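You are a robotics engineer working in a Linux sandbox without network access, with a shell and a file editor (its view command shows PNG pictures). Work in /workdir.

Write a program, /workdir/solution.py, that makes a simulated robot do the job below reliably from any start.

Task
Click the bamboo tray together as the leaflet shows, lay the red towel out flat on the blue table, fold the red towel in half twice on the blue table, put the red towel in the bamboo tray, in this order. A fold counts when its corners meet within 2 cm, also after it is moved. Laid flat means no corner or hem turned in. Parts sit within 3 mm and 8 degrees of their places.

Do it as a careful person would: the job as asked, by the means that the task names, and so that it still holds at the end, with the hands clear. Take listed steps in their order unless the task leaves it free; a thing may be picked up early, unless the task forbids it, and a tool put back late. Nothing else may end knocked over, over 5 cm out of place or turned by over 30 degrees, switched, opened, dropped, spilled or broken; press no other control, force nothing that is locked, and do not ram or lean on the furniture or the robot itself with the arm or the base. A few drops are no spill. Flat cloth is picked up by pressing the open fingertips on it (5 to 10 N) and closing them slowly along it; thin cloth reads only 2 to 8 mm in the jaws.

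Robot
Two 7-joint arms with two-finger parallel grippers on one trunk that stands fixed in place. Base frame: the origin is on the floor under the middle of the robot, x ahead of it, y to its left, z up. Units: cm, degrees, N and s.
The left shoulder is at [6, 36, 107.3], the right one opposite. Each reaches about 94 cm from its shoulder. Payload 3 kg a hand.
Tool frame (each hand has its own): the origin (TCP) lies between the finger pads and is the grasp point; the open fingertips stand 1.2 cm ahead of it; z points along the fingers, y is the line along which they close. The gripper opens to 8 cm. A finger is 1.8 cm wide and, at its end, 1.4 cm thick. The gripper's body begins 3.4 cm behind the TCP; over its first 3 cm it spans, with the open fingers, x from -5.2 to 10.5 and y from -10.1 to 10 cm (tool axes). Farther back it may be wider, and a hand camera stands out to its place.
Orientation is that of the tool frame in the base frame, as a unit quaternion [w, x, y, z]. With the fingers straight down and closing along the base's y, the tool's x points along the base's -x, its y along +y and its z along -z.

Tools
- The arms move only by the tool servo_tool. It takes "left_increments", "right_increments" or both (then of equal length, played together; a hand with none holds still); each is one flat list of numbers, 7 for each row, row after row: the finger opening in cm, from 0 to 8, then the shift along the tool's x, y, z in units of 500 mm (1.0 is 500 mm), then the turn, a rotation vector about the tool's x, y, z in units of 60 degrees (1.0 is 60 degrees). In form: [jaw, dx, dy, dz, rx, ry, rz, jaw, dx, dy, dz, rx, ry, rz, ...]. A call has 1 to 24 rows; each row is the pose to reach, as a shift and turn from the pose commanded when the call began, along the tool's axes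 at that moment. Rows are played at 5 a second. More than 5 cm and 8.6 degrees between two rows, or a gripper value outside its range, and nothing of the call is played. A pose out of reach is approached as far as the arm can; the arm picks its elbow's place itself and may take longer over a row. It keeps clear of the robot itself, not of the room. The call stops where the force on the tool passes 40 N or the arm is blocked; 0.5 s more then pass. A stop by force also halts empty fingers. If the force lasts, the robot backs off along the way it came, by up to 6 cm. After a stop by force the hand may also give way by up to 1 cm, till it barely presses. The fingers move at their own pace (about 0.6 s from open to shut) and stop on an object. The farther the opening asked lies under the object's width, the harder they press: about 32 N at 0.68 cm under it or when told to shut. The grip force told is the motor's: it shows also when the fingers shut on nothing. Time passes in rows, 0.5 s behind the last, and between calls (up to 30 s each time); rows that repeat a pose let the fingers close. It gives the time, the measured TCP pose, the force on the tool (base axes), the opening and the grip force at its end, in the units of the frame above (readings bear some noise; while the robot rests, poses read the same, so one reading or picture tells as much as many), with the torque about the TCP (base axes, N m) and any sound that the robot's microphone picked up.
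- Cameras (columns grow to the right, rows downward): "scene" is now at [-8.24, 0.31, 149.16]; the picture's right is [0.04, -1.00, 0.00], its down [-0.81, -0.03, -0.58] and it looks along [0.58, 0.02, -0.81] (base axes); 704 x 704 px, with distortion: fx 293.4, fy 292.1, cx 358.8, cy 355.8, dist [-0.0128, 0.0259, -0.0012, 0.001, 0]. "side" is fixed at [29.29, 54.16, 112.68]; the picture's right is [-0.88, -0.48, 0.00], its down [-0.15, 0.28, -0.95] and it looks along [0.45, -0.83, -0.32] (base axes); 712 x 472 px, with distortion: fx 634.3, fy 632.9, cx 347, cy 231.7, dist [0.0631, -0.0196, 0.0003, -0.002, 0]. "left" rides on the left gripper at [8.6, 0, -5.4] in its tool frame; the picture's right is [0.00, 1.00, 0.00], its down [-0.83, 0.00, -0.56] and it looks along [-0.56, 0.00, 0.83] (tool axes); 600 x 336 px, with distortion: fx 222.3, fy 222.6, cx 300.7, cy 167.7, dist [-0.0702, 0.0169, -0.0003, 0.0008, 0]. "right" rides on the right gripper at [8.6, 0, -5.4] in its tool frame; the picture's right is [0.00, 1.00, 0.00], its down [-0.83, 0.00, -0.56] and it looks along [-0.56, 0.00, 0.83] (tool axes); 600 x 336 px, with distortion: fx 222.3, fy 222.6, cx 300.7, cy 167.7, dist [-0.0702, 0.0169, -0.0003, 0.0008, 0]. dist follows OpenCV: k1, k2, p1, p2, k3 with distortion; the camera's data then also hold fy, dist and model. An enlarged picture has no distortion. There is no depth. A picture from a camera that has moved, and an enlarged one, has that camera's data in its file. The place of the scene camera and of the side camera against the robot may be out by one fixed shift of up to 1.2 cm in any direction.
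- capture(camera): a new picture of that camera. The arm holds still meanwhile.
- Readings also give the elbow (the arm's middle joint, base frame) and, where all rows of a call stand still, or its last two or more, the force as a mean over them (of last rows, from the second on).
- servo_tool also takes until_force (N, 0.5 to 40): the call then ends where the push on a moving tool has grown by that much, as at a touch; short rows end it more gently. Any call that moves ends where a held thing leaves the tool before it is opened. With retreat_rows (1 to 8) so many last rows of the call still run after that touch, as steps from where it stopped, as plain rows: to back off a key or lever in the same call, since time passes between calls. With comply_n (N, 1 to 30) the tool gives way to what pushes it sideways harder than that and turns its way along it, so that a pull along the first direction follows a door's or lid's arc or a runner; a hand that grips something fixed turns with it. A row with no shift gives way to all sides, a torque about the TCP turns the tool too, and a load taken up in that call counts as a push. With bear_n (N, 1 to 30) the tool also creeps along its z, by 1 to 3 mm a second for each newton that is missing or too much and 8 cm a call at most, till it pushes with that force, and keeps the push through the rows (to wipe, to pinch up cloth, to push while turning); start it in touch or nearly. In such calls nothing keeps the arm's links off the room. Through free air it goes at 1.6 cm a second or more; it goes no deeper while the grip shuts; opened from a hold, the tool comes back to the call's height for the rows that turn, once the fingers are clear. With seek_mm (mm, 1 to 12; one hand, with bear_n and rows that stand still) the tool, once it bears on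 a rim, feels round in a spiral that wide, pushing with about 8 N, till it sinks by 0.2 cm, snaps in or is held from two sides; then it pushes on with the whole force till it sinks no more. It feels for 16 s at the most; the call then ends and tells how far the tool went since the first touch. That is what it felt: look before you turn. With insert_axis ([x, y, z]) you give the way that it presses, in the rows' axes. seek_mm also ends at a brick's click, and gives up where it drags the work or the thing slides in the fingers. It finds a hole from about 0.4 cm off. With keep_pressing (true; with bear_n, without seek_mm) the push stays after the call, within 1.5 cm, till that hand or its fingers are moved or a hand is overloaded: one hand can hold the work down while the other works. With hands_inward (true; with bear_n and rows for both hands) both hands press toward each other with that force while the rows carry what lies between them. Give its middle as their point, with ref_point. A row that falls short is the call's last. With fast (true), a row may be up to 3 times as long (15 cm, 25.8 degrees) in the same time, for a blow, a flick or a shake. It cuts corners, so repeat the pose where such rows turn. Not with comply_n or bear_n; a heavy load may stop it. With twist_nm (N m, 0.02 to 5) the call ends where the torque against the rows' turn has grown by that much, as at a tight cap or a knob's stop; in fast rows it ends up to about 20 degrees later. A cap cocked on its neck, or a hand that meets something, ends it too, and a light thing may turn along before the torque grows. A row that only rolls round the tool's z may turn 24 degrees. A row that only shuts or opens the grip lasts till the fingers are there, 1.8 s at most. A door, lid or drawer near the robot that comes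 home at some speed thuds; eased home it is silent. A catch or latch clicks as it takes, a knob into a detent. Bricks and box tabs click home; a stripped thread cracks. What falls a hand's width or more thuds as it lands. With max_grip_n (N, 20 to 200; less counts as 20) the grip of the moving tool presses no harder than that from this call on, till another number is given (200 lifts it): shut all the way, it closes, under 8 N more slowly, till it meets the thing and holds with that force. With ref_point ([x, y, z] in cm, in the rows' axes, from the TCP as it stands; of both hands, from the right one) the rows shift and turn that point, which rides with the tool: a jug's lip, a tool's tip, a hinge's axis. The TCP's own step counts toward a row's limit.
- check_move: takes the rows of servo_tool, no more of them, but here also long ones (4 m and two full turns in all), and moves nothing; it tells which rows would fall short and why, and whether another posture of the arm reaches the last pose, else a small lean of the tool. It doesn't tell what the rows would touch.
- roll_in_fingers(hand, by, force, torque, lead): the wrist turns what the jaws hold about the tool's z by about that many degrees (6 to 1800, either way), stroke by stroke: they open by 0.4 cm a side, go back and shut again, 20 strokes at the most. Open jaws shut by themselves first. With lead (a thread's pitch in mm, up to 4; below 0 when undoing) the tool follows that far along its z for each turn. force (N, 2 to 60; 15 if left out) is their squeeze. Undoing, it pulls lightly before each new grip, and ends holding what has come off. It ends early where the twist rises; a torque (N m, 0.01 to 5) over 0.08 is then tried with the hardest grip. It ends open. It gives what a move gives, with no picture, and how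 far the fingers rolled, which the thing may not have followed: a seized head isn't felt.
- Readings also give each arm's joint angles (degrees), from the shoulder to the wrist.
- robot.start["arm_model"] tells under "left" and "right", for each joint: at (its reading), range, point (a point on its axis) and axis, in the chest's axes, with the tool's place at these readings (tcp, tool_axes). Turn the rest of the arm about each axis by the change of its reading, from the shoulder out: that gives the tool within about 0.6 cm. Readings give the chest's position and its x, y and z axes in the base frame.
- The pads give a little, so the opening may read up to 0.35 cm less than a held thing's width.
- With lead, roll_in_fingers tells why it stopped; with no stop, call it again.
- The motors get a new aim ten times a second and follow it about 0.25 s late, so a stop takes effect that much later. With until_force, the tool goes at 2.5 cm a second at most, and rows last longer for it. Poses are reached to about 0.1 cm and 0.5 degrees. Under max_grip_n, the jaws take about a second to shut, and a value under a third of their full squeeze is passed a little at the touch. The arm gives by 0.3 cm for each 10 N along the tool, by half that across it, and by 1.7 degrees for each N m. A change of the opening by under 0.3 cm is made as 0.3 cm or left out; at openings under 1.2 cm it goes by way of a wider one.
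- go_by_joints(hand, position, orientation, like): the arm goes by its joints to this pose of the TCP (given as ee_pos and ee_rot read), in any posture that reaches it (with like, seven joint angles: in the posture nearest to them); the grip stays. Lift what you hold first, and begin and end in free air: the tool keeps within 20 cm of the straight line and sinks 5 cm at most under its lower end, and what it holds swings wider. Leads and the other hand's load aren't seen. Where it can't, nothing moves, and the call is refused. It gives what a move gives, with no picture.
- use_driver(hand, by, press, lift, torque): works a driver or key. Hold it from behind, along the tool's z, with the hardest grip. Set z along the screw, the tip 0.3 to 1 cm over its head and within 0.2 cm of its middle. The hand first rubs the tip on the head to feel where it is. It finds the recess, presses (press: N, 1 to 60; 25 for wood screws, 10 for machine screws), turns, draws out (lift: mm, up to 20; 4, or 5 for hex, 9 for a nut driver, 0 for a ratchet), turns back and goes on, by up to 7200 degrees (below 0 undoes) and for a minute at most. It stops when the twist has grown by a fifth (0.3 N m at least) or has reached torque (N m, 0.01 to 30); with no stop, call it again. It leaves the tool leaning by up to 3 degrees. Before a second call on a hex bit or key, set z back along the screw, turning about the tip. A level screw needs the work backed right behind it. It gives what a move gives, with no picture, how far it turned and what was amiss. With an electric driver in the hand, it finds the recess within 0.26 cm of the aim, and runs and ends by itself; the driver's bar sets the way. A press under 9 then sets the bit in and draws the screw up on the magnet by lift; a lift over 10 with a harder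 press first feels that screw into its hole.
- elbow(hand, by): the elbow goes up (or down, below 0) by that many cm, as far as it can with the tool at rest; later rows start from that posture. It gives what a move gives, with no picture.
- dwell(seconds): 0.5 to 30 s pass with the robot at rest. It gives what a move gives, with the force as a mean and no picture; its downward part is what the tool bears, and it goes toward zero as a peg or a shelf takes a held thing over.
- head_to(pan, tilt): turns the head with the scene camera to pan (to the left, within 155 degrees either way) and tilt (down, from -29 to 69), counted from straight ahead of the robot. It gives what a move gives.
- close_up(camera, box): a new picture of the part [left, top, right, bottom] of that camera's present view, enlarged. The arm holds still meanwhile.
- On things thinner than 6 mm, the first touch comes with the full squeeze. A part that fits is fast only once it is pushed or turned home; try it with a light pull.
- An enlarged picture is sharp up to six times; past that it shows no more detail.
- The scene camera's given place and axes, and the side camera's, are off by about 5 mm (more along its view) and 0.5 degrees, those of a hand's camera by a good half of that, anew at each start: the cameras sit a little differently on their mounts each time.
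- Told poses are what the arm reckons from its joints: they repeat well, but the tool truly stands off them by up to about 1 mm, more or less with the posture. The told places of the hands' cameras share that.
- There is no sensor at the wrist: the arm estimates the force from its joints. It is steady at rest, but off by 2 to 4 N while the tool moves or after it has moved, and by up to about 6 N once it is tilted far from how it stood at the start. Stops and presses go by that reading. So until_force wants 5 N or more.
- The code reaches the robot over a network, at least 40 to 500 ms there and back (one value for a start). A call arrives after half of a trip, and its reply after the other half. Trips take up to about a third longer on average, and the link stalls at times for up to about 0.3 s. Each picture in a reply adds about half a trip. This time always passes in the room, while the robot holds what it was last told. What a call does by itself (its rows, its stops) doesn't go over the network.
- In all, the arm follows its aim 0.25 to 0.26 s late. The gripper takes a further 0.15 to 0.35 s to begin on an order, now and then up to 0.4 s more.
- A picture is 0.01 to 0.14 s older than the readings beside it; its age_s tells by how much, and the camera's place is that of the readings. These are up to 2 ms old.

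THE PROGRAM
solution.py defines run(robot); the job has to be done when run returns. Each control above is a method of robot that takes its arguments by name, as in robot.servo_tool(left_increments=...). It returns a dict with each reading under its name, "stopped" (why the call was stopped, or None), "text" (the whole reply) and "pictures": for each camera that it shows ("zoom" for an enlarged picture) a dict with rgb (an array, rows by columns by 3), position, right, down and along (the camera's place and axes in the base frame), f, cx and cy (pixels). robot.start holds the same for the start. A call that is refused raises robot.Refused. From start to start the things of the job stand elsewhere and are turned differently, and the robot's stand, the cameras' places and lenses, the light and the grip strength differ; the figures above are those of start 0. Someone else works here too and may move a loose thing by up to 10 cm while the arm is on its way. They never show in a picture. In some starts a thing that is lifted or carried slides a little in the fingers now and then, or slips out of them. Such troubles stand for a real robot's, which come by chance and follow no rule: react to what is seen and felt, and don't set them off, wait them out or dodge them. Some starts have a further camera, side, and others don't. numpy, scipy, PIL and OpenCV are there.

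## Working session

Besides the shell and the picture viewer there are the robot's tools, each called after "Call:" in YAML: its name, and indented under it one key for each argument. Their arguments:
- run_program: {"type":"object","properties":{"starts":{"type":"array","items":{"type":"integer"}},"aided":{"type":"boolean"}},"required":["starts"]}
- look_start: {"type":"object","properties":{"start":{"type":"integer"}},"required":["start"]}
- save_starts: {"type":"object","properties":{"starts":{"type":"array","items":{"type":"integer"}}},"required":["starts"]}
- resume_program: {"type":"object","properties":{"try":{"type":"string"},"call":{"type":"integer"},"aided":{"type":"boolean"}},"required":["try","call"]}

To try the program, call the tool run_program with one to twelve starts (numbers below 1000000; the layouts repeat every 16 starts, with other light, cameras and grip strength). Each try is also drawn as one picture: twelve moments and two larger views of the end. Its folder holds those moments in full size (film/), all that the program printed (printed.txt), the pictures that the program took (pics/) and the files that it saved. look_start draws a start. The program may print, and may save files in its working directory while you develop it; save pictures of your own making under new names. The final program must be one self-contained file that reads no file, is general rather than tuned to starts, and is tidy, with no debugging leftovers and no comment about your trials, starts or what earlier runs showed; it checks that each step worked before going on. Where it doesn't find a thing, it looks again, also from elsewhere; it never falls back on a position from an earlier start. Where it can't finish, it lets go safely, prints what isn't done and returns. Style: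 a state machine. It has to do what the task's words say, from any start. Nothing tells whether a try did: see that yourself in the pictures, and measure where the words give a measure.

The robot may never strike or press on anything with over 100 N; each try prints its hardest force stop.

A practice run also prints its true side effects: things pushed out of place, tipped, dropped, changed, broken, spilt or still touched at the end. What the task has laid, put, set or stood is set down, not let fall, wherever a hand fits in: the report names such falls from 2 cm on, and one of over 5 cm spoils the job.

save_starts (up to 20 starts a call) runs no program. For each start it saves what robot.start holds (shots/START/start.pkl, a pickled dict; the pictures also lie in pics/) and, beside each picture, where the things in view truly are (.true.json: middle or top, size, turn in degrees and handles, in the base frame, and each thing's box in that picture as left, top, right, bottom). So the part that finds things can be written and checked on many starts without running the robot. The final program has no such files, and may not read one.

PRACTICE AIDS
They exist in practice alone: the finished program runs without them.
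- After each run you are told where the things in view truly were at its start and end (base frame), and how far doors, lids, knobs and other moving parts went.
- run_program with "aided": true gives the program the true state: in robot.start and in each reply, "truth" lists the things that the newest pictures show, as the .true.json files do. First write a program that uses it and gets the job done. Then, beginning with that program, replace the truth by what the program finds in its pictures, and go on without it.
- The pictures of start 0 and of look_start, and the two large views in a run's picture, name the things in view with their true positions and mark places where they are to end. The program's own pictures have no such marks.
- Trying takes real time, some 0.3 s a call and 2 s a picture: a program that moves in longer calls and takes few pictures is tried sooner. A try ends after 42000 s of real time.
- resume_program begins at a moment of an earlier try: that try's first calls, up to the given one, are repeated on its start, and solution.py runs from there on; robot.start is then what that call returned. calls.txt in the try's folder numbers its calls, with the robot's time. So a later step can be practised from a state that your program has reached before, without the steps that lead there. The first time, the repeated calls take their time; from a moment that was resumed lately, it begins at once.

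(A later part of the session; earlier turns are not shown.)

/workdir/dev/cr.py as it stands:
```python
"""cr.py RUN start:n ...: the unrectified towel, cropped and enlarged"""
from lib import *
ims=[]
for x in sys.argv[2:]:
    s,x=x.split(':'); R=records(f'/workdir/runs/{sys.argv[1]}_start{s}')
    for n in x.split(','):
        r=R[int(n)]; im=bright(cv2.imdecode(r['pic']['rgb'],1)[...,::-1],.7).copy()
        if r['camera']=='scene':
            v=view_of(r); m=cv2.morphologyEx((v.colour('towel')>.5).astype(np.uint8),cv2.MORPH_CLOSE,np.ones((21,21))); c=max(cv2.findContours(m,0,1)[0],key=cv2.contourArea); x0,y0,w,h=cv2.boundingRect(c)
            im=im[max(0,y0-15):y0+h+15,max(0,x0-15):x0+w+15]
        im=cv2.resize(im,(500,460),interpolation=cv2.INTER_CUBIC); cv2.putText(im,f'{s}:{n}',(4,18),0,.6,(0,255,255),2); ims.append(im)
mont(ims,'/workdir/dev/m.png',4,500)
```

```bash
cd /workdir/dev; for s in 324 326 327 329 330 331 333 335 340 345 351; do echo "# $s"; grep -E "  check |  there |joints" ../runs/035_start$s/log.txt | awk -v t=$(grep "== lay_out" ../runs/035_start$s/log.txt | head -1 | awk '{print $1}') '$1>t && $1<t+45' | sed "s/('left', \[[^]]*\], /(/; s/('right', \[[^]]*\], /(/" | cut -c8-150 | uniq | tail -5; done
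```

```text
# 324
     ! joints [] [] [([33, -8, 14, 165, -110, 31, 61]), ([18, -3, 35, 159, -102, 34, 58])]
  there ([18.4, 40.5, 137.21], [-43, 11, 39, 86, -8, 74, -184]) ([17.48, -12.12, 126.39], [62, 40, 8, 58, 6, 32, 62])
# 326
     ! joints [] [] [([33, -3, 7, 160, -117, 30, 61]), ([42, 2, 4, 154, -106, 32, 56])]
    check left hand would fall short: row 11, 12 (row 11: joint 1, 2 at its end (1 is at the shoulder); short by 7.6 cm and 5.0 degrees; anothe
    check left hand would fall short: row 11, 12 (row 11: joint 1, 2 at its end (1 is at the shoulder); short by 5.4 cm and 4.0 degrees; anothe
    check left hand would fall short: row 11, 12 (row 11: joint 1, 2 at its end (1 is at the shoulder); short by 9.4 cm and 6.0 degrees; anothe
  there ([25.69, 19.59, 127.49], [41, 37, -3, 73, 7, 0, -147]) ([-2.89, -56.7, 130.98], [59, -57, -21, 165, 58, -11, -30])
# 327
     ! joints [] [] [([34, -8, 13, 165, -110, 32, 61]), ([-31, -50, 91, 166, -45, -12, 26])]
     ! joints [] [] [([34, -8, 13, 165, -110, 32, 61]), ([22, -3, 30, 160, -102, 34, 58])]
  there ([17.89, 40.31, 137.4], [-44, 10, 40, 88, -7, 71, -184]) ([17.29, -12.53, 127.02], [61, 38, 9, 60, 2, 30, 65])
# 329
     ! joints [] [] [([37, -3, 3, 160, -116, 30, 60]), ([6, 2, 41, 154, -107, 34, 56])]
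    check left hand would fall short: row 11, 12 (row 11: joint 1, 2 at its end (1 is at the shoulder); short by 7.2 cm and 5.0 degrees; anothe
    check right hand would fall short: row 6 (row 6: the arm would meet the other arm; short by 5.7 cm and 7.0 degrees; another posture of the 
    check left hand would fall short: row 11, 12 (row 11: joint 1, 2 at its end (1 is at the shoulder); short by 9.5 cm and 7.0 degrees; anothe
  there ([25.7, 19.83, 127.7], [40, 37, -2, 74, 7, 0, -148]) ([-14.37, -38.79, 132.7], [13, -53, 12, 159, 99, 24, -53])
# 330
     ! joints [] [] [([26, -3, 14, 160, -117, 30, 61]), ([8, 2, 39, 154, -106, 34, 55])]
     ! joints [] [] [([26, -3, 14, 160, -117, 30, 61]), ([8, 2, 39, 154, -106, 34, 56])]
    check left hand would fall short: row 11, 12 (row 11: joint 1, 2 at its end (1 is at the shoulder); short by 7.8 cm and 5.0 degrees; anothe
  there ([19.99, 36.2, 136.81], [15, 12, -27, 88, 7, 58, -190]) ([20.6, -11.11, 122.59], [52, 49, 26, 48, -28, 33, 74])
# 331
     ! joints [] [] [([37, -3, 3, 160, -116, 30, 61]), ([2, 2, 44, 154, -107, 34, 56])]
     ! joints [] [] [([37, -3, 3, 160, -116, 30, 61]), ([20, 2, 27, 154, -107, 33, 56])]
  there ([19.39, 37.18, 136.99], [0, 10, -9, 89, 2, 57, -188]) ([18.19, -11.21, 124.69], [63, 43, 4, 54, -6, 28, 67])
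# 333
     ! joints [] [] [([36, -3, 4, 160, -116, 30, 60]), ([-13, 4, 59, 154, -108, 35, 56])]
     ! joints [] [] [([36, -3, 4, 160, -116, 30, 60]), ([8, 2, 39, 154, -107, 34, 56])]
  there ([19.6, 37.2, 136.91], [0, 10, -8, 89, 2, 57, -188]) ([18.99, -11.08, 124.01], [60, 45, 9, 52, -11, 28, 70])
# 335
     ! joints [] [] [([25, -3, 15, 160, -116, 30, 60]), ([22, 2, 25, 154, -106, 33, 56])]
    check left hand would fall short: row 11, 12 (row 11: joint 1, 2 at its end (1 is at the shoulder); short by 7.3 cm and 5.0 degrees; anothe
    check left hand would fall short: row 11, 12 (row 11: joint 1, 2 at its end (1 is at the shoulder); short by 4.9 cm and 4.0 degrees; anothe
    check left hand would fall short: row 11, 12 (row 11: joint 1, 2 at its end (1 is at the shoulder); short by 9.5 cm and 7.0 degrees; anothe
  there ([25.81, 20.09, 127.78], [39, 36, -1, 74, 3, 0, -144]) ([-10.71, -46.19, 133.51], [32, -51, 0, 158, 95, 10, -56])
# 340
     ! joints [] [] [([35, -8, 13, 166, -109, 32, 61]), ([20, -3, 34, 160, -100, 34, 58])]
     ! joints [] [] [([35, -8, 13, 166, -109, 32, 61]), ([20, -3, 34, 160, -101, 34, 58])]
  there ([18.43, 40.69, 137.09], [-45, 11, 42, 86, -8, 74, -183]) ([17.4, -12.19, 126.48], [62, 40, 9, 58, 6, 32, 63])
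# 345
     ! joints [] [] [([20, 0, 24, 156, -110, 32, 57]), ([17, -1, 25, 158, -113, 30, 59])]
    check left hand would fall short: row 11, 12 (row 11: joint 1, 2 at its end (1 is at the shoulder); short by 7.8 cm and 5.0 degrees; anothe
    check left hand would fall short: row 11, 12 (row 11: joint 1, 2 at its end (1 is at the shoulder); short by 5.8 cm and 5.0 degrees; anothe
    check left hand would fall short: row 11, 12 (row 11: joint 1, 2 at its end (1 is at the shoulder); short by 9.5 cm and 7.0 degrees; anothe
  there ([27.09, 21.3, 127.39], [33, 37, 5, 72, -16, 0, -129]) ([-5.91, -51.81, 133.29], [48, -52, -11, 157, 93, -2, -60])
# 351
     ! joints [] [] [([26, -3, 14, 159, -116, 30, 60]), ([46, 2, 0, 154, -107, 32, 56])]
    check left hand would fall short: row 11, 12 (row 11: joint 1, 2 at its end (1 is at the shoulder); short by 7.2 cm and 5.0 degrees; anothe
    check left hand would fall short: row 11, 12 (row 11: joint 1, 2 at its end (1 is at the shoulder); short by 4.9 cm and 4.0 degrees; anothe
    check left hand would fall short: row 11, 12 (row 11: joint 1, 2 at its end (1 is at the shoulder); short by 9.1 cm and 6.0 degrees; anothe
  there ([26.01, 20.2, 127.7], [38, 37, 0, 74, 0, 0, -142]) ([-3.21, -56.5, 130.99], [58, -57, -21, 166, 50, -11, -23])
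```

```bash
cd /workdir/dev; for s in 327 330; do grep -A8 "== stow" ../runs/035_start$s/log.txt | grep -E "clamped|peek|FINAL|seen|front edge" | sed 's/GAPS.*//; s/array//g' | cut -c1-200 | tail -5; done; grep -B12 -A3 "TROUBLE a hand was stopped" ../runs/035_start345/log.txt | cut -c1-330; grep -h "  slack" ../runs/035_start*/log.txt | cut -c8-70; python3 cr.py 035 327:64,67,68 330:69,70,71,72,73
```

```text
 584.8    seen [35.14 17.   33.39 -6.75 52.14 -7.   53.64 16.75] true [35.6, 17.0, 74.1, 34.4, 17.2, 74.4, 33.7, 16.9, 74.3, 36.0, 17.2, 74.2] 76.30 0.26 
 584.8   front edge [33.78 17.53 74.  ] [33.41 -7.36 74.  ] depth [19.86 19.75] front 35.64
 600.5   clamped [(0.37, ([ 3.2, -1.7, 14.9])), (0.31, ([ 2. , -0.1,  8.1]))] [35.93 15.2  74.97]
 600.5    peek 66 [([35.93, 15.2 , 74.97]), ([35.81, -4.98, 74.81])] [35.2, 16.7, 74.1, 34.3, 16.8, 76.7, 33.9, 16.5, 77.0, 35.6, 17.0, 75.2] 77.20 0.27 
 611.1    peek 67 [([ 44.9 , -17.27,  77.4 ]), ([ 44.67, -37.47,  77.23])] [52.4, -13.1, 76.3, 44.3, -15.7, 79.7, 44.1, -15.9, 80.2, 44.7, -15.5, 77.7] 80.30 0.26 
 633.4    seen [39.65 17.5  39.4  -6.75 56.9  -7.25 56.65 17.75] true [38.3, 17.7, 74.1, 40.3, 17.7, 74.1, 38.9, 16.1, 74.1, 39.0, 17.6, 74.1] 76.40 0.27 
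 633.4   front edge [38.21 18.11 74.  ] [38.56 -7.5  74.  ] depth [18.94 18.86] front 40.40
 655.0   clamped [(0.44, ([ 1.6, -1.6,  9. ])), (0.55, ([-0.2,  0.6,  7. ]))] [40.61 15.78 74.93]
 655.0    peek 71 [([40.61, 15.78, 74.93]), ([40.64, -5.09, 74.74])] [38.4, 16.9, 77.2, 40.0, 17.5, 74.1, 39.3, 15.6, 76.1, 38.9, 17.0, 76.4] 77.20 0.26 
 665.5    peek 72 [([ 49.39, -16.5 ,  77.37]), ([ 49.43, -37.64,  77.31])] [48.6, -15.4, 80.3, 63.0, -31.7, 74.7, 48.8, -16.7, 79.1, 48.7, -15.3, 79.5] 80.70 0.23 
 554.6     check left hand would fall short: row 11, 12 (row 11: joint 1, 2 at its end (1 is at the shoulder); short by 5.8 cm and 5.0 degrees; another posture of the arm reaches the last pose)
right hand would fall short: row 6 (row 6: the arm would meet the other arm; short by 4.9 cm and 6.0 degrees; another posture of the arm reaches the last
 554.6     check left hand would fall short: row 11, 12 (row 11: joint 1, 2 at its end (1 is at the shoulder); short by 9.5 cm and 7.0 degrees; another posture of the arm reaches the last pose)
 554.6   lay Hold([59.82 33.   75.2 ] way 0 span 31.1 (0, 180) lean [ -0.   0.   0. -21.]) [0. 1. 0.]
 561.1   there ([27.09, 21.3, 127.39], [33, 37, 5, 72, -16, 0, -129]) ([-5.91, -51.81, 133.29], [48, -52, -11, 157, 93, -2, -60])
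 568.6    peek 67 [array([75.32, 32.96, 75.27]), array([44.19, 32.97, 75.18])] [79.1, -11.2, 74.1, 44.2, -13.0, 74.6, 43.4, 32.0, 77.9, 76.3, 33.0, 75.6] 77.90 0.92
 576.5   towel 68 1.00 [49.04 35.36 47.02 36.01] [2.5  0.06 7.94 7.38] 1.96
 576.5    seen [ 42.52  36.5   44.52 -12.5   79.77  -9.75  78.52  37.25] true [79.3, -10.7, 74.1, 44.4, -12.9, 74.6, 42.0, 36.4, 74.1, 76.2, 36.5, 74.1] 75.80 1.00
 576.5   slack [-0.16  0.34  1.11 -0.51 -0.41 -0.13] 0 1
 576.5 == smooth 4 0
 576.5    option 12.94 Hold([76.64 13.12 75.01] way 92 span 45.8 (0, 180) lean [ -0.   0.   1. -20.])
 580.9      ! {'fast': True} ['stopped in row 13 (right hand): the force on the tool passed its limit at 71 N (the readings are from after th'] [('right', array([1.14, 0.15]))] [('left', [75.96, 36.21, 80.68], [-8, 47, 10, 89, -10, 46, -83]), ('right', [77.31, -9.86, 81.23], [159, -75, -121, 73, -46, 54, -58])]
 580.9 TROUBLE a hand was stopped on its way: stopped in row 13 (right hand): the force on the tool passed its limit at 71 N (the readings are from after the stop); the commanded pose is now the measured one
 580.9 == recover 4 0
 582.5   low elbow right [37.3, -41.4, 115.0] [156.7, -69.3, -116.3, 74.6, -44.2, 60.3, -57.0]
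 589.6      ! joints [] [] [('left', [75.87, 36.19, 88.71], [-9, 39, 11, 90, -9, 53, -83]), ('right', [35.01, -50.01, 108.0], [-26, -42, 0, 156, 0, 66, -26])]
  slack [-0.36 -0.1  -0.1  -0.6  -0.85 -0.6 ] 0 1
  slack [ 0.35 -0.14 -0.16  0.12 -0.62 -0.12] 0 1
  slack [ 5.81  7.09  7.1   0.28 -0.86 -0.6 ] 0 1
  slack [ 6.07  6.85  7.6   0.26 -0.38 -0.11] 1 2
  slack [ 5.39  6.9   7.14  0.38 -0.11 -0.9 ] 2 3
  slack [ 0.14 -0.11 -0.36  0.15 -0.61  0.14] 0 1
  slack [ 0.4   0.15  0.13  0.11 -0.61 -0.35] 0 1
  slack [ 0.15 -0.1   0.14  0.15 -0.36  0.12] 0 1
  slack [-0.1  -0.1  -0.36 -0.61 -0.86 -0.35] 0 1
  slack [-0.14 -0.13 -0.13  0.15 -0.6   0.65] 0 1
  slack [-0.04 -0.24  0.01  0.06 -0.71  0.01] 0 1
  slack [ 0.4   0.15 -0.1   0.11 -0.64 -0.12] 0 1
  slack [ 0.14 -0.35  0.15 -0.11 -0.35 -0.11] 0 1
  slack [-0.16  0.34  1.11 -0.51 -0.41 -0.13] 0 1
  slack [-0.16  0.34  1.11 -0.46 -0.63 -0.13] 1 2
  slack [-0.16  0.34  0.52 -0.46 -0.4   0.64] 2 3
  slack [-0.35  0.13 -0.37 -0.13 -0.67 -0.42] 0 1
  slack [ 5.54  7.11  7.38  0.85 -0.61 -0.87] 0 1
  slack [ 5.92  6.97  6.99  0.46 -0.44 -0.69] 1 2
  slack [ 5.49  6.78  7.69  0.59  0.19 -0.21] 2 3
  slack [-0.11  0.38 -0.38  0.38 -0.62 -0.13] 0 1
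```

View /workdir/dev/m.png

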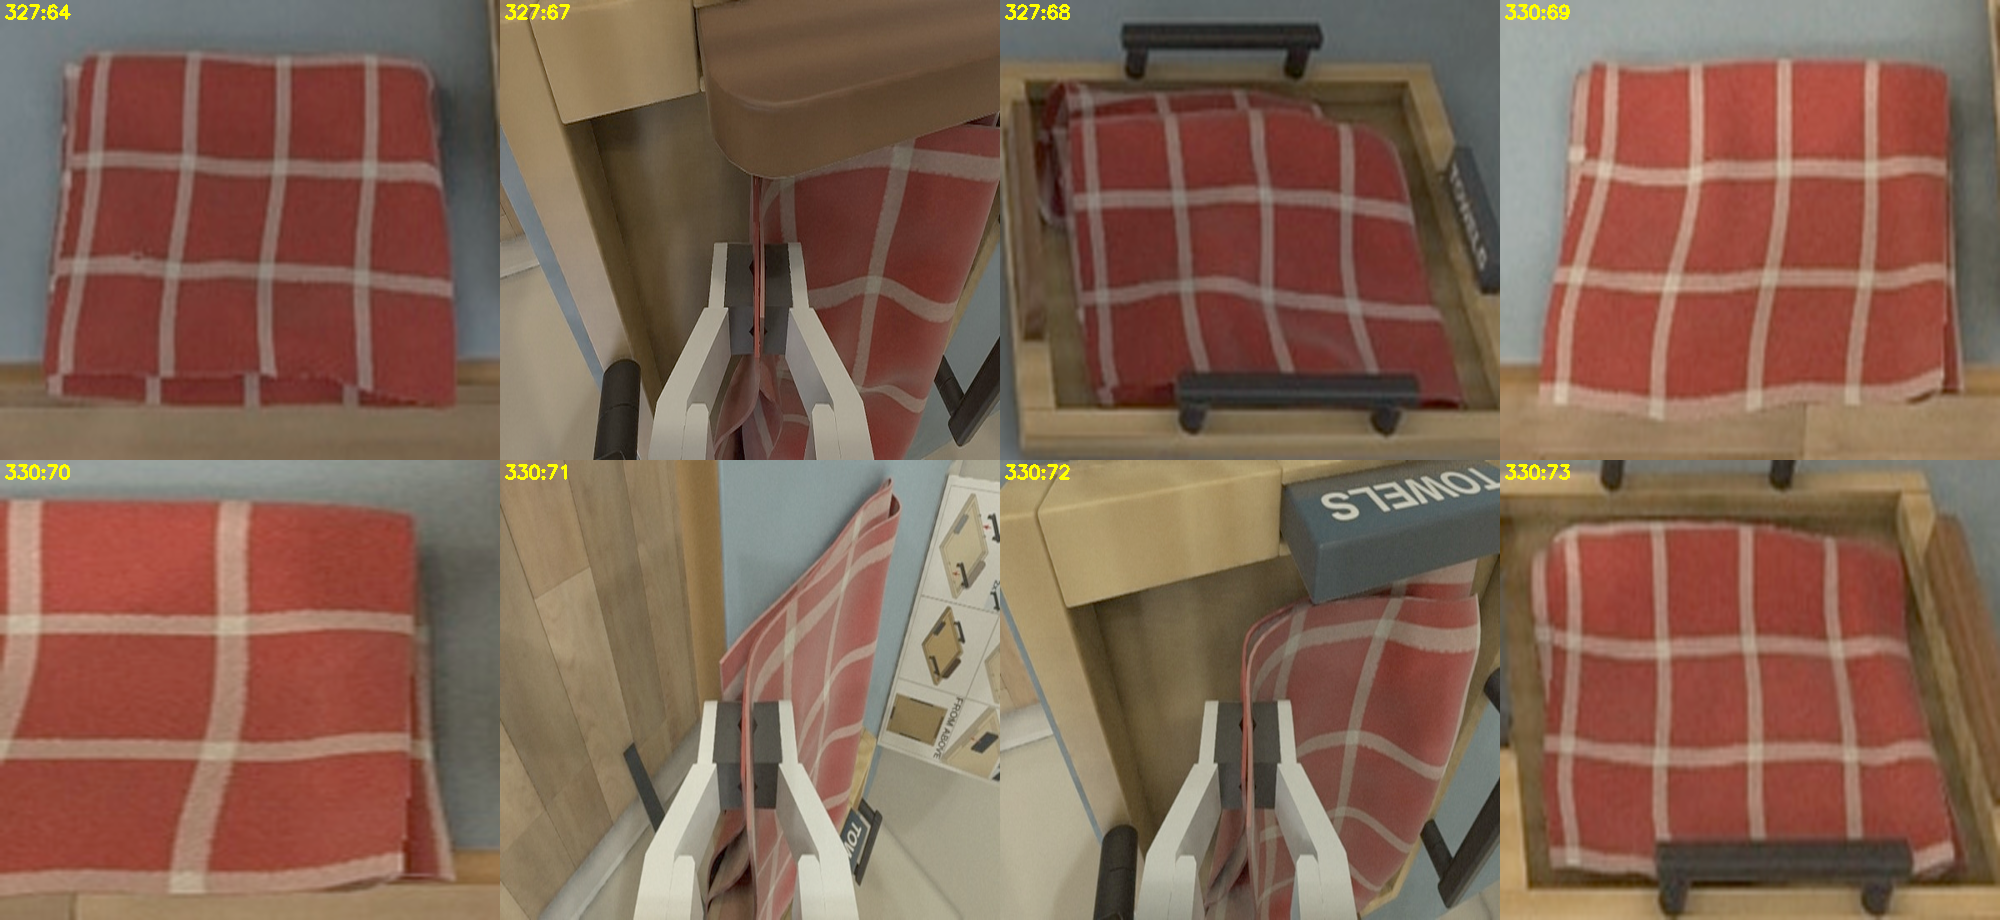

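```bash
cd /workdir; ls; cp -r src src_035 2>/dev/null; wc -l src/*; sed -n 1,330p src/i_towel.py
```

```text
dev
pics
runs
shots
solution.py
src
src_022
src_024
src_027
src_030
src_032
src_033
start0
    99 src/a_geo.py
   108 src/b_shapes.py
   208 src/c_view.py
   147 src/d_find.py
   216 src/e_arms.py
    39 src/f_eyes.py
   141 src/g_place.py
   387 src/h_assembly.py
   632 src/i_towel.py
    61 src/z_job.py
  2038 total


# ---------------------------------------------------------------- the towel

LENGTH, WIDTH = 49.9, 35.4      # of the towel
LOW = TOP + 0.7                 # fingertips just above flat cloth
LAYER = 0.13                    # thickness of the cloth
GIVE = 0.03                     # how far an arm gives for each newton
PINCH = 4.5                     # opening of the fingers for a pinch
MARGIN = 2.6                    # a fold leaves the towel about this far from the table's edge
OVERHANG = 1.9                  # so much cloth beyond the table's edge lets a finger get under it
BESIDE = 2.3                    # how far from the ends of that cloth the hands take it
TAKEN = 2.5                     # and how much of it they then hold
HEM = 0.7                       # width of the white hem, which does not show beyond the table's edge
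AHEAD = 2.5                     # where, along the table, the open towel is handled
OUTWARD, ALONG = (0, 180), (180, 180)       # headings of the hands in a hold
ANY_WAY = [(90, 90), ALONG, OUTWARD, (0, 0)]


class Hold(collections.namedtuple("Hold", "middle way span headings lean")):
    """Both hands on the towel: the middle between their fingertips, the bearing and the distance from the
    right hand to the left, their cameras' headings counted from that bearing, and how their wrists lean."""

    def point(self, hand):
        return self.middle + SIDE[hand] * self.span / 2 * toward(self.way)

    def pose(self, hand):
        k = HANDS.index(hand)
        return tips_at(self.point(hand), self.way + self.headings[k], np.broadcast_to(self.lean, (2, 3))[k])

    def poses(self):
        return {hand: self.pose(hand) for hand in HANDS}

    def strain(self):
        return sum(strain(hand, self.pose(hand)) for hand in HANDS)

    def crowding(self):
        """Zero while each wrist, seen from above, keeps well away from the other arm."""
        total = 0
        for hand, other in (HANDS, HANDS[::-1]):
            arm = outreach(other, self.pose(other))[:2]
            wrist = (outreach(hand, self.pose(hand)) + shoulder(hand) - shoulder(other))[:2]
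            total += max(0, 1 - np.linalg.norm(wrist - arm * np.clip(wrist @ arm / (arm @ arm), 0, 1)) / 30) ** 2
        return total

    def at(self, x=None, y=None, z=None, **changes):
        middle = [old if new is None else new for old, new in zip(self.middle, (x, y, z))]
        return self._replace(middle=np.array(middle), **changes)

    def __repr__(s): return "Hold(%s way %.0f span %.1f %s lean %s)" % (s.middle, s.way, s.span, s.headings, np.broadcast_to(s.lean, (2, 3))[:, :2].ravel().round())  #DEV
    def towards(self, other, count=4):
        """Holds that lead evenly to another one."""
        return [Hold(*(np.add(a, np.subtract(b, a) * k / count) for a, b in zip(self, other)))
                for k in range(1, count + 1)]


def easiest(hold):
    """A hold on the table whose hands lean about their closing lines, no more than the arms ask for."""
    sides = np.array([toward(hold.way + heading) for heading in hold.headings])
    return min((hold.at(z=LOW + np.abs(leans).max() / 65, lean=sides * np.c_[list(leans)])
                for leans in itertools.product((0, 10, -10, 20, -20), repeat=2)),
               key=lambda option: option.strain() + 2 * option.crowding() + np.linalg.norm(option.lean) / 100)


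def airborne(hold):
    """A hold in the air whose hands lean as the reach asks for; the nearer one ducks out from under the other arm."""
    leans = np.array([reaching(hand, hold.point(hand)) for hand in HANDS])
    behind = toward(hold.way)[0]
    near = int(behind > 0)
    aside = SIDE[HANDS[near]] * (21 + 29 * ramp(hold.middle[2] - TOP, 8, 25))
    leans[near] += abs(behind) * (leans[1 - near] * X + aside * Y - leans[near])
    return hold.at(lean=leans)


def laying(high, end, way, length):
    """Holds that bring a hanging towel over the place of its hem, and holds that lay it down along a way from there."""
    start = end.at(*(end.middle - (length + 4) * way)[:2], TOP + length + 1.5)
    return list(map(airborne, high.towards(start, 6))), [*map(airborne, start.towards(end, 5)[:-1]), end]


class Laundry(Workplace):
    """The states that lay the towel flat, fold it and put it in the tray."""

    towel = None                # its outline at the last look
    folds = 0
    depths = None               # of the folded towel's sides, measured while all of it lay on the table
    tugs = 0                    # how often it was smoothed since it was laid down
    areas = ()                  # that it has covered since smoothing last made it larger
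    trailed = False             # whether its front edge trailed when it was laid down
    draws = 0                   # how often that edge was drawn to the table's since
    spread_area = 0.0           # that it covered when it was last lifted by its corners
    in_vain = ()                # holds that were tried since the last one that worked
    tries = 0                   # how often its middle line was pinched
    laid_in = False             # whether it was let go in the tray

    @property
    def middle(self):
        """Where, along the table, both hands reach the towel best."""
        return 0.73 * self.front - 21

    def see_towel(self, height=TOP):
        self.arms.park(jaw=PINCH)
        view = self.eyes.scene((self.front - 8, self.front + 58), (self.middle - 48, self.middle + 58))
        self.towel = Outline(view, self, height)
        log("  towel", view.n, self.towel.area / LENGTH / WIDTH, self.towel.sides, self.towel.flaws, self.towel.dent)  #DEV
        log("   seen", self.towel.corners[:, :2].ravel(), "true", *true_towel(view))  #DEV
        return self.towel

    def holds_cloth(self, hand):
        return self.arms.jaw[hand] == 0 and self.arms.width(hand) >= 0.1

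    def as_held(self, hold):
        """A hold with the places that the fingertips have now."""
        left, right = (tips(self.arms.pose(hand)) for hand in HANDS)
        return hold.at(*(left + right) / 2, way=wrap(bearing(left - right), hold.way), span=np.linalg.norm(left - right))

    def lead(self, *holds, step=3.0, enough=all, **options):
        """Carry the towel through holds; cloth that gives in the fingers is no slip while enough hands hold it."""
        arms = self.arms
        for _ in range(3):
            with contextlib.suppress(Slip):
                arms.follow({hand: [hold.pose(hand) for hold in holds] for hand in HANDS}, step, **options)
                break
            log("  gave", [arms.width(h) for h in HANDS])  #DEV
            now = self.as_held(holds[0]).middle
            holds = holds[np.argmin([np.linalg.norm(hold.middle - now) for hold in holds]):]
            if not enough(map(self.holds_cloth, HANDS)):
                break
        if arms.jaw["left"] == 0 and not enough(map(self.holds_cloth, HANDS)):
            raise Trouble("the towel has slipped out of the fingers")
        if "until_force" not in options and any(np.any(apart(arms.pose(hand), holds[-1].pose(hand)) > [2.5, 8])
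                                                for hand in HANDS):
            raise Trouble("the hands do not get through with the towel")

    def bear_on(self, plan, force):
        """Set the fingertips down on the cloth and play rows (opening, pose) on it, with the arms sprung by a force."""
        arms, under = self.arms, LAYER * (2 ** self.folds - 1)
        plan = {hand: [(opening, raised(touching(pose, opening), under)) for opening, pose in rows]
                for hand, rows in plan.items()}
        arms.follow({hand: [raised(rows[0][1], height) for height in (0.6, 0.35, 0.15, 0)] for hand, rows in plan.items()},
                    step=1.5, until_force=25)
        heights = {hand: arms.pose(hand)[2, 3] - rows[0][1][2, 3] for hand, rows in plan.items()}
        log("    down", [(round(heights[h], 2), arms.force(h)[2]) for h in plan], arms.reading["stopped"] or "")  #DEV
        if max(heights.values()) > 1.3:
            raise Trouble("the fingers do not get down to the towel")
        sprung = not arms.reading["stopped"]        # then the rows count from the aim, which lies under the fingertips
        arms.play({hand: [(opening, raised(pose, heights[hand] * (1 + sprung) - GIVE * force)) for opening, pose in rows]
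                   for hand, rows in plan.items()})
        log("    bore", [(tips(arms.pose(h)), arms.force(h)[2], arms.width(h)) for h in plan])  #DEV

    def pinch(self, hold, thicknesses=(0.18, 0.18, 0.1)):
        """Press open fingertips on the cloth and shut them; a hand that gets too little tries again farther in."""
        arms, goals, centre = self.arms, hold.poses(), self.towel.cloth.mean(0)
        if np.linalg.norm(outreach("left", goals["left"])[:2]) > 50:
            arms.reach_out("left")
        arms.travel({hand: raised(goal, 7) for hand, goal in goals.items()}, jaw=PINCH)
        for least in thicknesses:
            arms.follow({hand: [raised(goal, 2.5)] for hand, goal in goals.items()}, step=2.5, jaw=PINCH)
            with contextlib.suppress(Slip):
                self.bear_on({hand: [(opening, goal) for opening in [PINCH] * 2 + [PINCH / 2] + [0] * 4]
                              for hand, goal in goals.items()}, 12)
            with contextlib.suppress(Slip):
                arms.rise(goals, 0.9, rest=3)
            log("  pinch", [(h, tips(arms.pose(h)), arms.width(h), np.round(arms.reading[h + "_joint angles"][:3]).astype(int).tolist()) for h in goals])  #DEV
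            goals = {hand: shift(*1.7 * toward(bearing(centre - tips(goal)))) @ goal
                     for hand, goal in goals.items() if not least <= arms.width(hand) < 2}
            if not goals:
                return self.as_held(hold)
            arms.grip(goals, PINCH)
        raise Trouble("the towel does not come up in the fingers")

    def unpinch(self):
        """Open the fingers on the cloth, so that they draw its ridge flat."""
        self.bear_on({hand: [(opening, self.arms.pose(hand)) for opening in (0, 1.6, 3.2, 4.8, 4.8, 4.8)] for hand in HANDS}, 6)
        self.arms.rise(HANDS, 12)

    def slide(self, paths):
        """Press the fingertips on the cloth and slide it along paths with them."""
        self.arms.travel({hand: raised(path[0], 4) for hand, path in paths.items()}, jaw=1.3)
        self.bear_on({hand: [(1.3, pose) for pose in path[:1] * 2 + path + path[-1:]] for hand, path in paths.items()}, 8)
        self.arms.rise(paths, 8)

    def tug(self, hold, goal):
        """Slide the cloth with both hands from one hold to another."""
        steps = int(np.clip(max(apart(hold.pose(hand), goal.pose(hand)) @ [0.7, 0.15] for hand in HANDS) + 3, 4, 19))
        self.slide({hand: [step.pose(hand) for step in [hold, *hold.towards(goal, steps)]] for hand in HANDS})

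    def draw_towel_aside(self):
        """Draw the towel to the left by its left edge, to bare what lies under it."""
        cloth = self.see_towel().cloth
        strip = cloth[(np.abs(cloth[:, 0] - np.median(cloth[:, 0])) < 3) & on_table(self.table, cloth, 1)]
        x, y = strip[:, 0].mean(), strip[:, 1].max() - 3
        far = min(12, self.table[1, 3] + TABLE_SIZE[1] / 2 - 3 - y)
        if strip[:, 1].min() > self.table[1, 3] + 20 or far < 2:
            raise Trouble(f"the {self.kind} is not in sight")
        self.slide({"left": [tips_at((x, y + way, LOW), 180) for way in np.linspace(0, far, 12)]})
        self.bared += 1
        return self.find_parts

    def bring_tray(self, y):
        """Slide the tray near the table's front, lengthwise, unless it stands there; tells whether it did."""
        self.arms.park()
        self.follow_tray()
        goal = shift(max(self.front + 14.5, 50), y, TOP) @ turn(Z, wrap(90, bearing(self.tray[:3, 0]), 180))
        there = np.all(apart(self.tray, goal) < [2, 4])
        log("  tray", spot(self.tray), bearing(self.tray[:3, 0]), "goal", spot(goal), there)  #DEV
        if not there:
            self.slide_tray(goal)
        return there

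    def clear_table(self):
        """Move the tray to the right, out of the towel's way."""
        self.bring_tray(max(self.table[1, 3] - TABLE_SIZE[1] / 2 + 18, self.middle - 56))
        V.begin(self)  #DEV
        return self.judge_towel

    def worst_corner(self):
        return self.towel.flaws[self.bare(self.towel.corners, 1.5)].max(initial=0)

    def swing(self):
        """By how much the open towel has to turn to lie lengthwise along the table."""
        edges = np.roll(self.towel.corners, -1, 0) - self.towel.corners
        return wrap(90 - bearing(edges[self.towel.first] - edges[self.towel.first + 2]), 0, 180)

    def lies_open(self):
        """Whether all four corners show, with no more than wrinkles and ridges between them."""
        towel = self.towel
        sides = np.roll(towel.sides, towel.first) / ([LENGTH, WIDTH] * 2)
        return (np.all((sides > 0.79) & (sides < 1.08)) and self.worst_corner() < 10.5
                and towel.area > 0.84 * LENGTH * WIDTH and abs(self.swing()) < 50)

    def lies_folded(self):
        """Whether the outline is that of the folds made so far."""
        size, sides = np.array([LENGTH / 2, WIDTH / self.folds]), self.towel.sides.reshape(2, 2).max(0)
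        return np.all(np.abs(sides - size) < 3.3) and 0.8 < self.towel.area / size.prod() < 1.25

    def hem_in_front(self):
        """The length of the towel's edge that its front side is, if that lies straight and with both corners; else 0."""
        towel, pleats = self.towel, 5 if self.draws else 9
        if abs(wrap(bearing(towel.corners[0] - towel.corners[1]) - 90)) > 40 or max(towel.flaws[:2]) > 12:
            return 0
        return sum(size for size in (WIDTH, LENGTH) if -pleats < towel.sides[0] - size < 2)

    def front_edge(self):
        """Both ends of the towel's front edge; once a folded one is over the table's edge, they are reckoned from the back."""
        front, back = (np.array([self.towel.square_corner(k) for k in corners]) for corners in ((0, 1), (3, 2)))
        if not self.folds:
            return np.where(front[:, :1] < self.front + 0.5, front - HEM * X, self.towel.corners[:2])
        if self.depths is None:
            self.depths = back[:, 0] - front[:, 0]
        elif front[:, 0].min() < self.front + 0.5:
            front[:, 0] = back[:, 0] - self.depths
        return front

    def judge_towel(self):
        """Go on from how the towel lies."""
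        self.see_towel()
        if self.folds and not self.lies_folded():
            self.folds = 0
        self.trailed = self.trailed and self.draws < 7 and self.hem_in_front()
        if self.folds or self.trailed:
            log("  front edge", *self.front_edge(), "depth", self.depths, "front", self.front)  #DEV
            spare = self.front - OVERHANG - self.front_edge()[:, 0]
            if spare.min() < -0.7 or spare.max() > (0.7 if self.folds else 1.1):
                return self.draw_to_edge
            return (self.lay_out, self.fold_again, self.stow)[self.folds]
        if not self.lies_open():
            return self.spread
        if not self.bare(self.towel.rim, 0.6).all() or self.effort(self.crease_hold()) > 2.5:
            return self.drag
        if self.towel.area > max(self.areas, default=0) + 10:
            self.areas, self.in_vain = (), ()
        self.areas += (self.towel.area,)
        stuck = len(self.areas) > 2 or self.tugs > 6
        slack = max(slack for slack, _ in self.lines())
        log("  slack", np.array([slack for slack, _ in self.lines()]), self.tugs, len(self.areas))  #DEV
        if slack < (1.4 if stuck else 0.9 if self.tugs else 0.7) and self.towel.dent < 1.8 and self.worst_corner() < 6.5:
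            return self.fold
        return self.spread if stuck else self.smooth

    def effort(self, hold):
        """Zero for a hold that the arms reach with ease and with room round the hands."""
        room = min(gap(hand_shape(PINCH), pose, self.obstacles()) for pose in hold.poses().values())
        cramped = max(0, 26 - hold.span) * abs(toward(hold.way)[0]) / 2 + 8 * max(0, 15.5 - hold.span)
        cramped += sum(max(0, 39 - np.linalg.norm(outreach(hand, hold.pose(hand)))) / 3 for hand in HANDS)
        return 4 * hold.strain() + 4 * max(0, 1.5 - room) + cramped + (abs(hold.way - 90) / 105) ** 6

    def holds_at(self, points, choices):
        """The ways to share two points of the cloth between the hands, each with its cost."""
        usable = self.towel.cloth[self.bare(self.towel.cloth, 3)]
        if not len(usable):
            raise Trouble("the towel does not lie on the table")
        near = [point if self.bare(point, 1.5) else usable[np.linalg.norm(usable - point, axis=1).argmin()]
                for point in points]
        for (left, right), headings in itertools.product((near, near[::-1]), choices):
            hold = easiest(Hold((left + right) / 2, wrap(bearing(left - right), 90), np.linalg.norm(left - right),
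                                headings, 0 * X))
            turned = sum(abs(wrap(hold.way + heading - 180)) for heading in headings) / 360
            failed = sum(all(apart(hold.pose(hand), old.pose(hand))[0] < 5 for hand in HANDS) for old in self.in_vain)
            yield self.effort(hold) + turned + np.linalg.norm(np.subtract(near, points)) / 2 + 15 * failed, hold

    def cheapest(self, options):
        """Of options (cost, holds in turn, ...), the cheapest whose holds the arms can reach; None if none is."""
        for option in sorted(options, key=lambda item: item[0])[:8]:
            cost, holds = option[:2]
            paths = {hand: self.arms.route(hand, raised(holds[0].pose(hand), 7), TOP + 16) + [hold.pose(hand) for hold in holds]
                     for hand in HANDS}
            log("   option", cost, holds[0])  #DEV
            if self.arms.can_follow(paths):
                self.in_vain += (holds[0],)
                return option

    def corner_points(self, side, along, across):
        """Points just inside both corners of a side."""
        a, b = self.towel.corners[[side, (side + 1) % 4]]
        edge = unit(b - a)
        return [a + along * edge + across * np.cross(Z, edge), b - along * edge + across * np.cross(Z, edge)]

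    def lines(self):
        """Lines along and across the open towel: how much is lost in wrinkles, and two points near the ends."""
        towel = self.towel
        for k, size in enumerate((LENGTH, WIDTH)):
            a, b, c, d = np.roll(towel.corners, -towel.first - k, 0)
            for share in (2.5 / (LENGTH + WIDTH - size), 0.5, 1 - 2.5 / (LENGTH + WIDTH - size)):
                start, way = a + (d - a) * share, unit(b + (c - b) * share - a - (d - a) * share)
                along = (towel.cloth - start)[np.abs((towel.cloth - start) @ np.cross(Z, way)) < 0.6] @ way
                yield size - np.ptp(along), [start + (along.min() + 1.5) * way, start + (along.max() - 1.5) * way]

    def smooth(self):
        """Pull the wrinkles out of the line that has most of them."""
```

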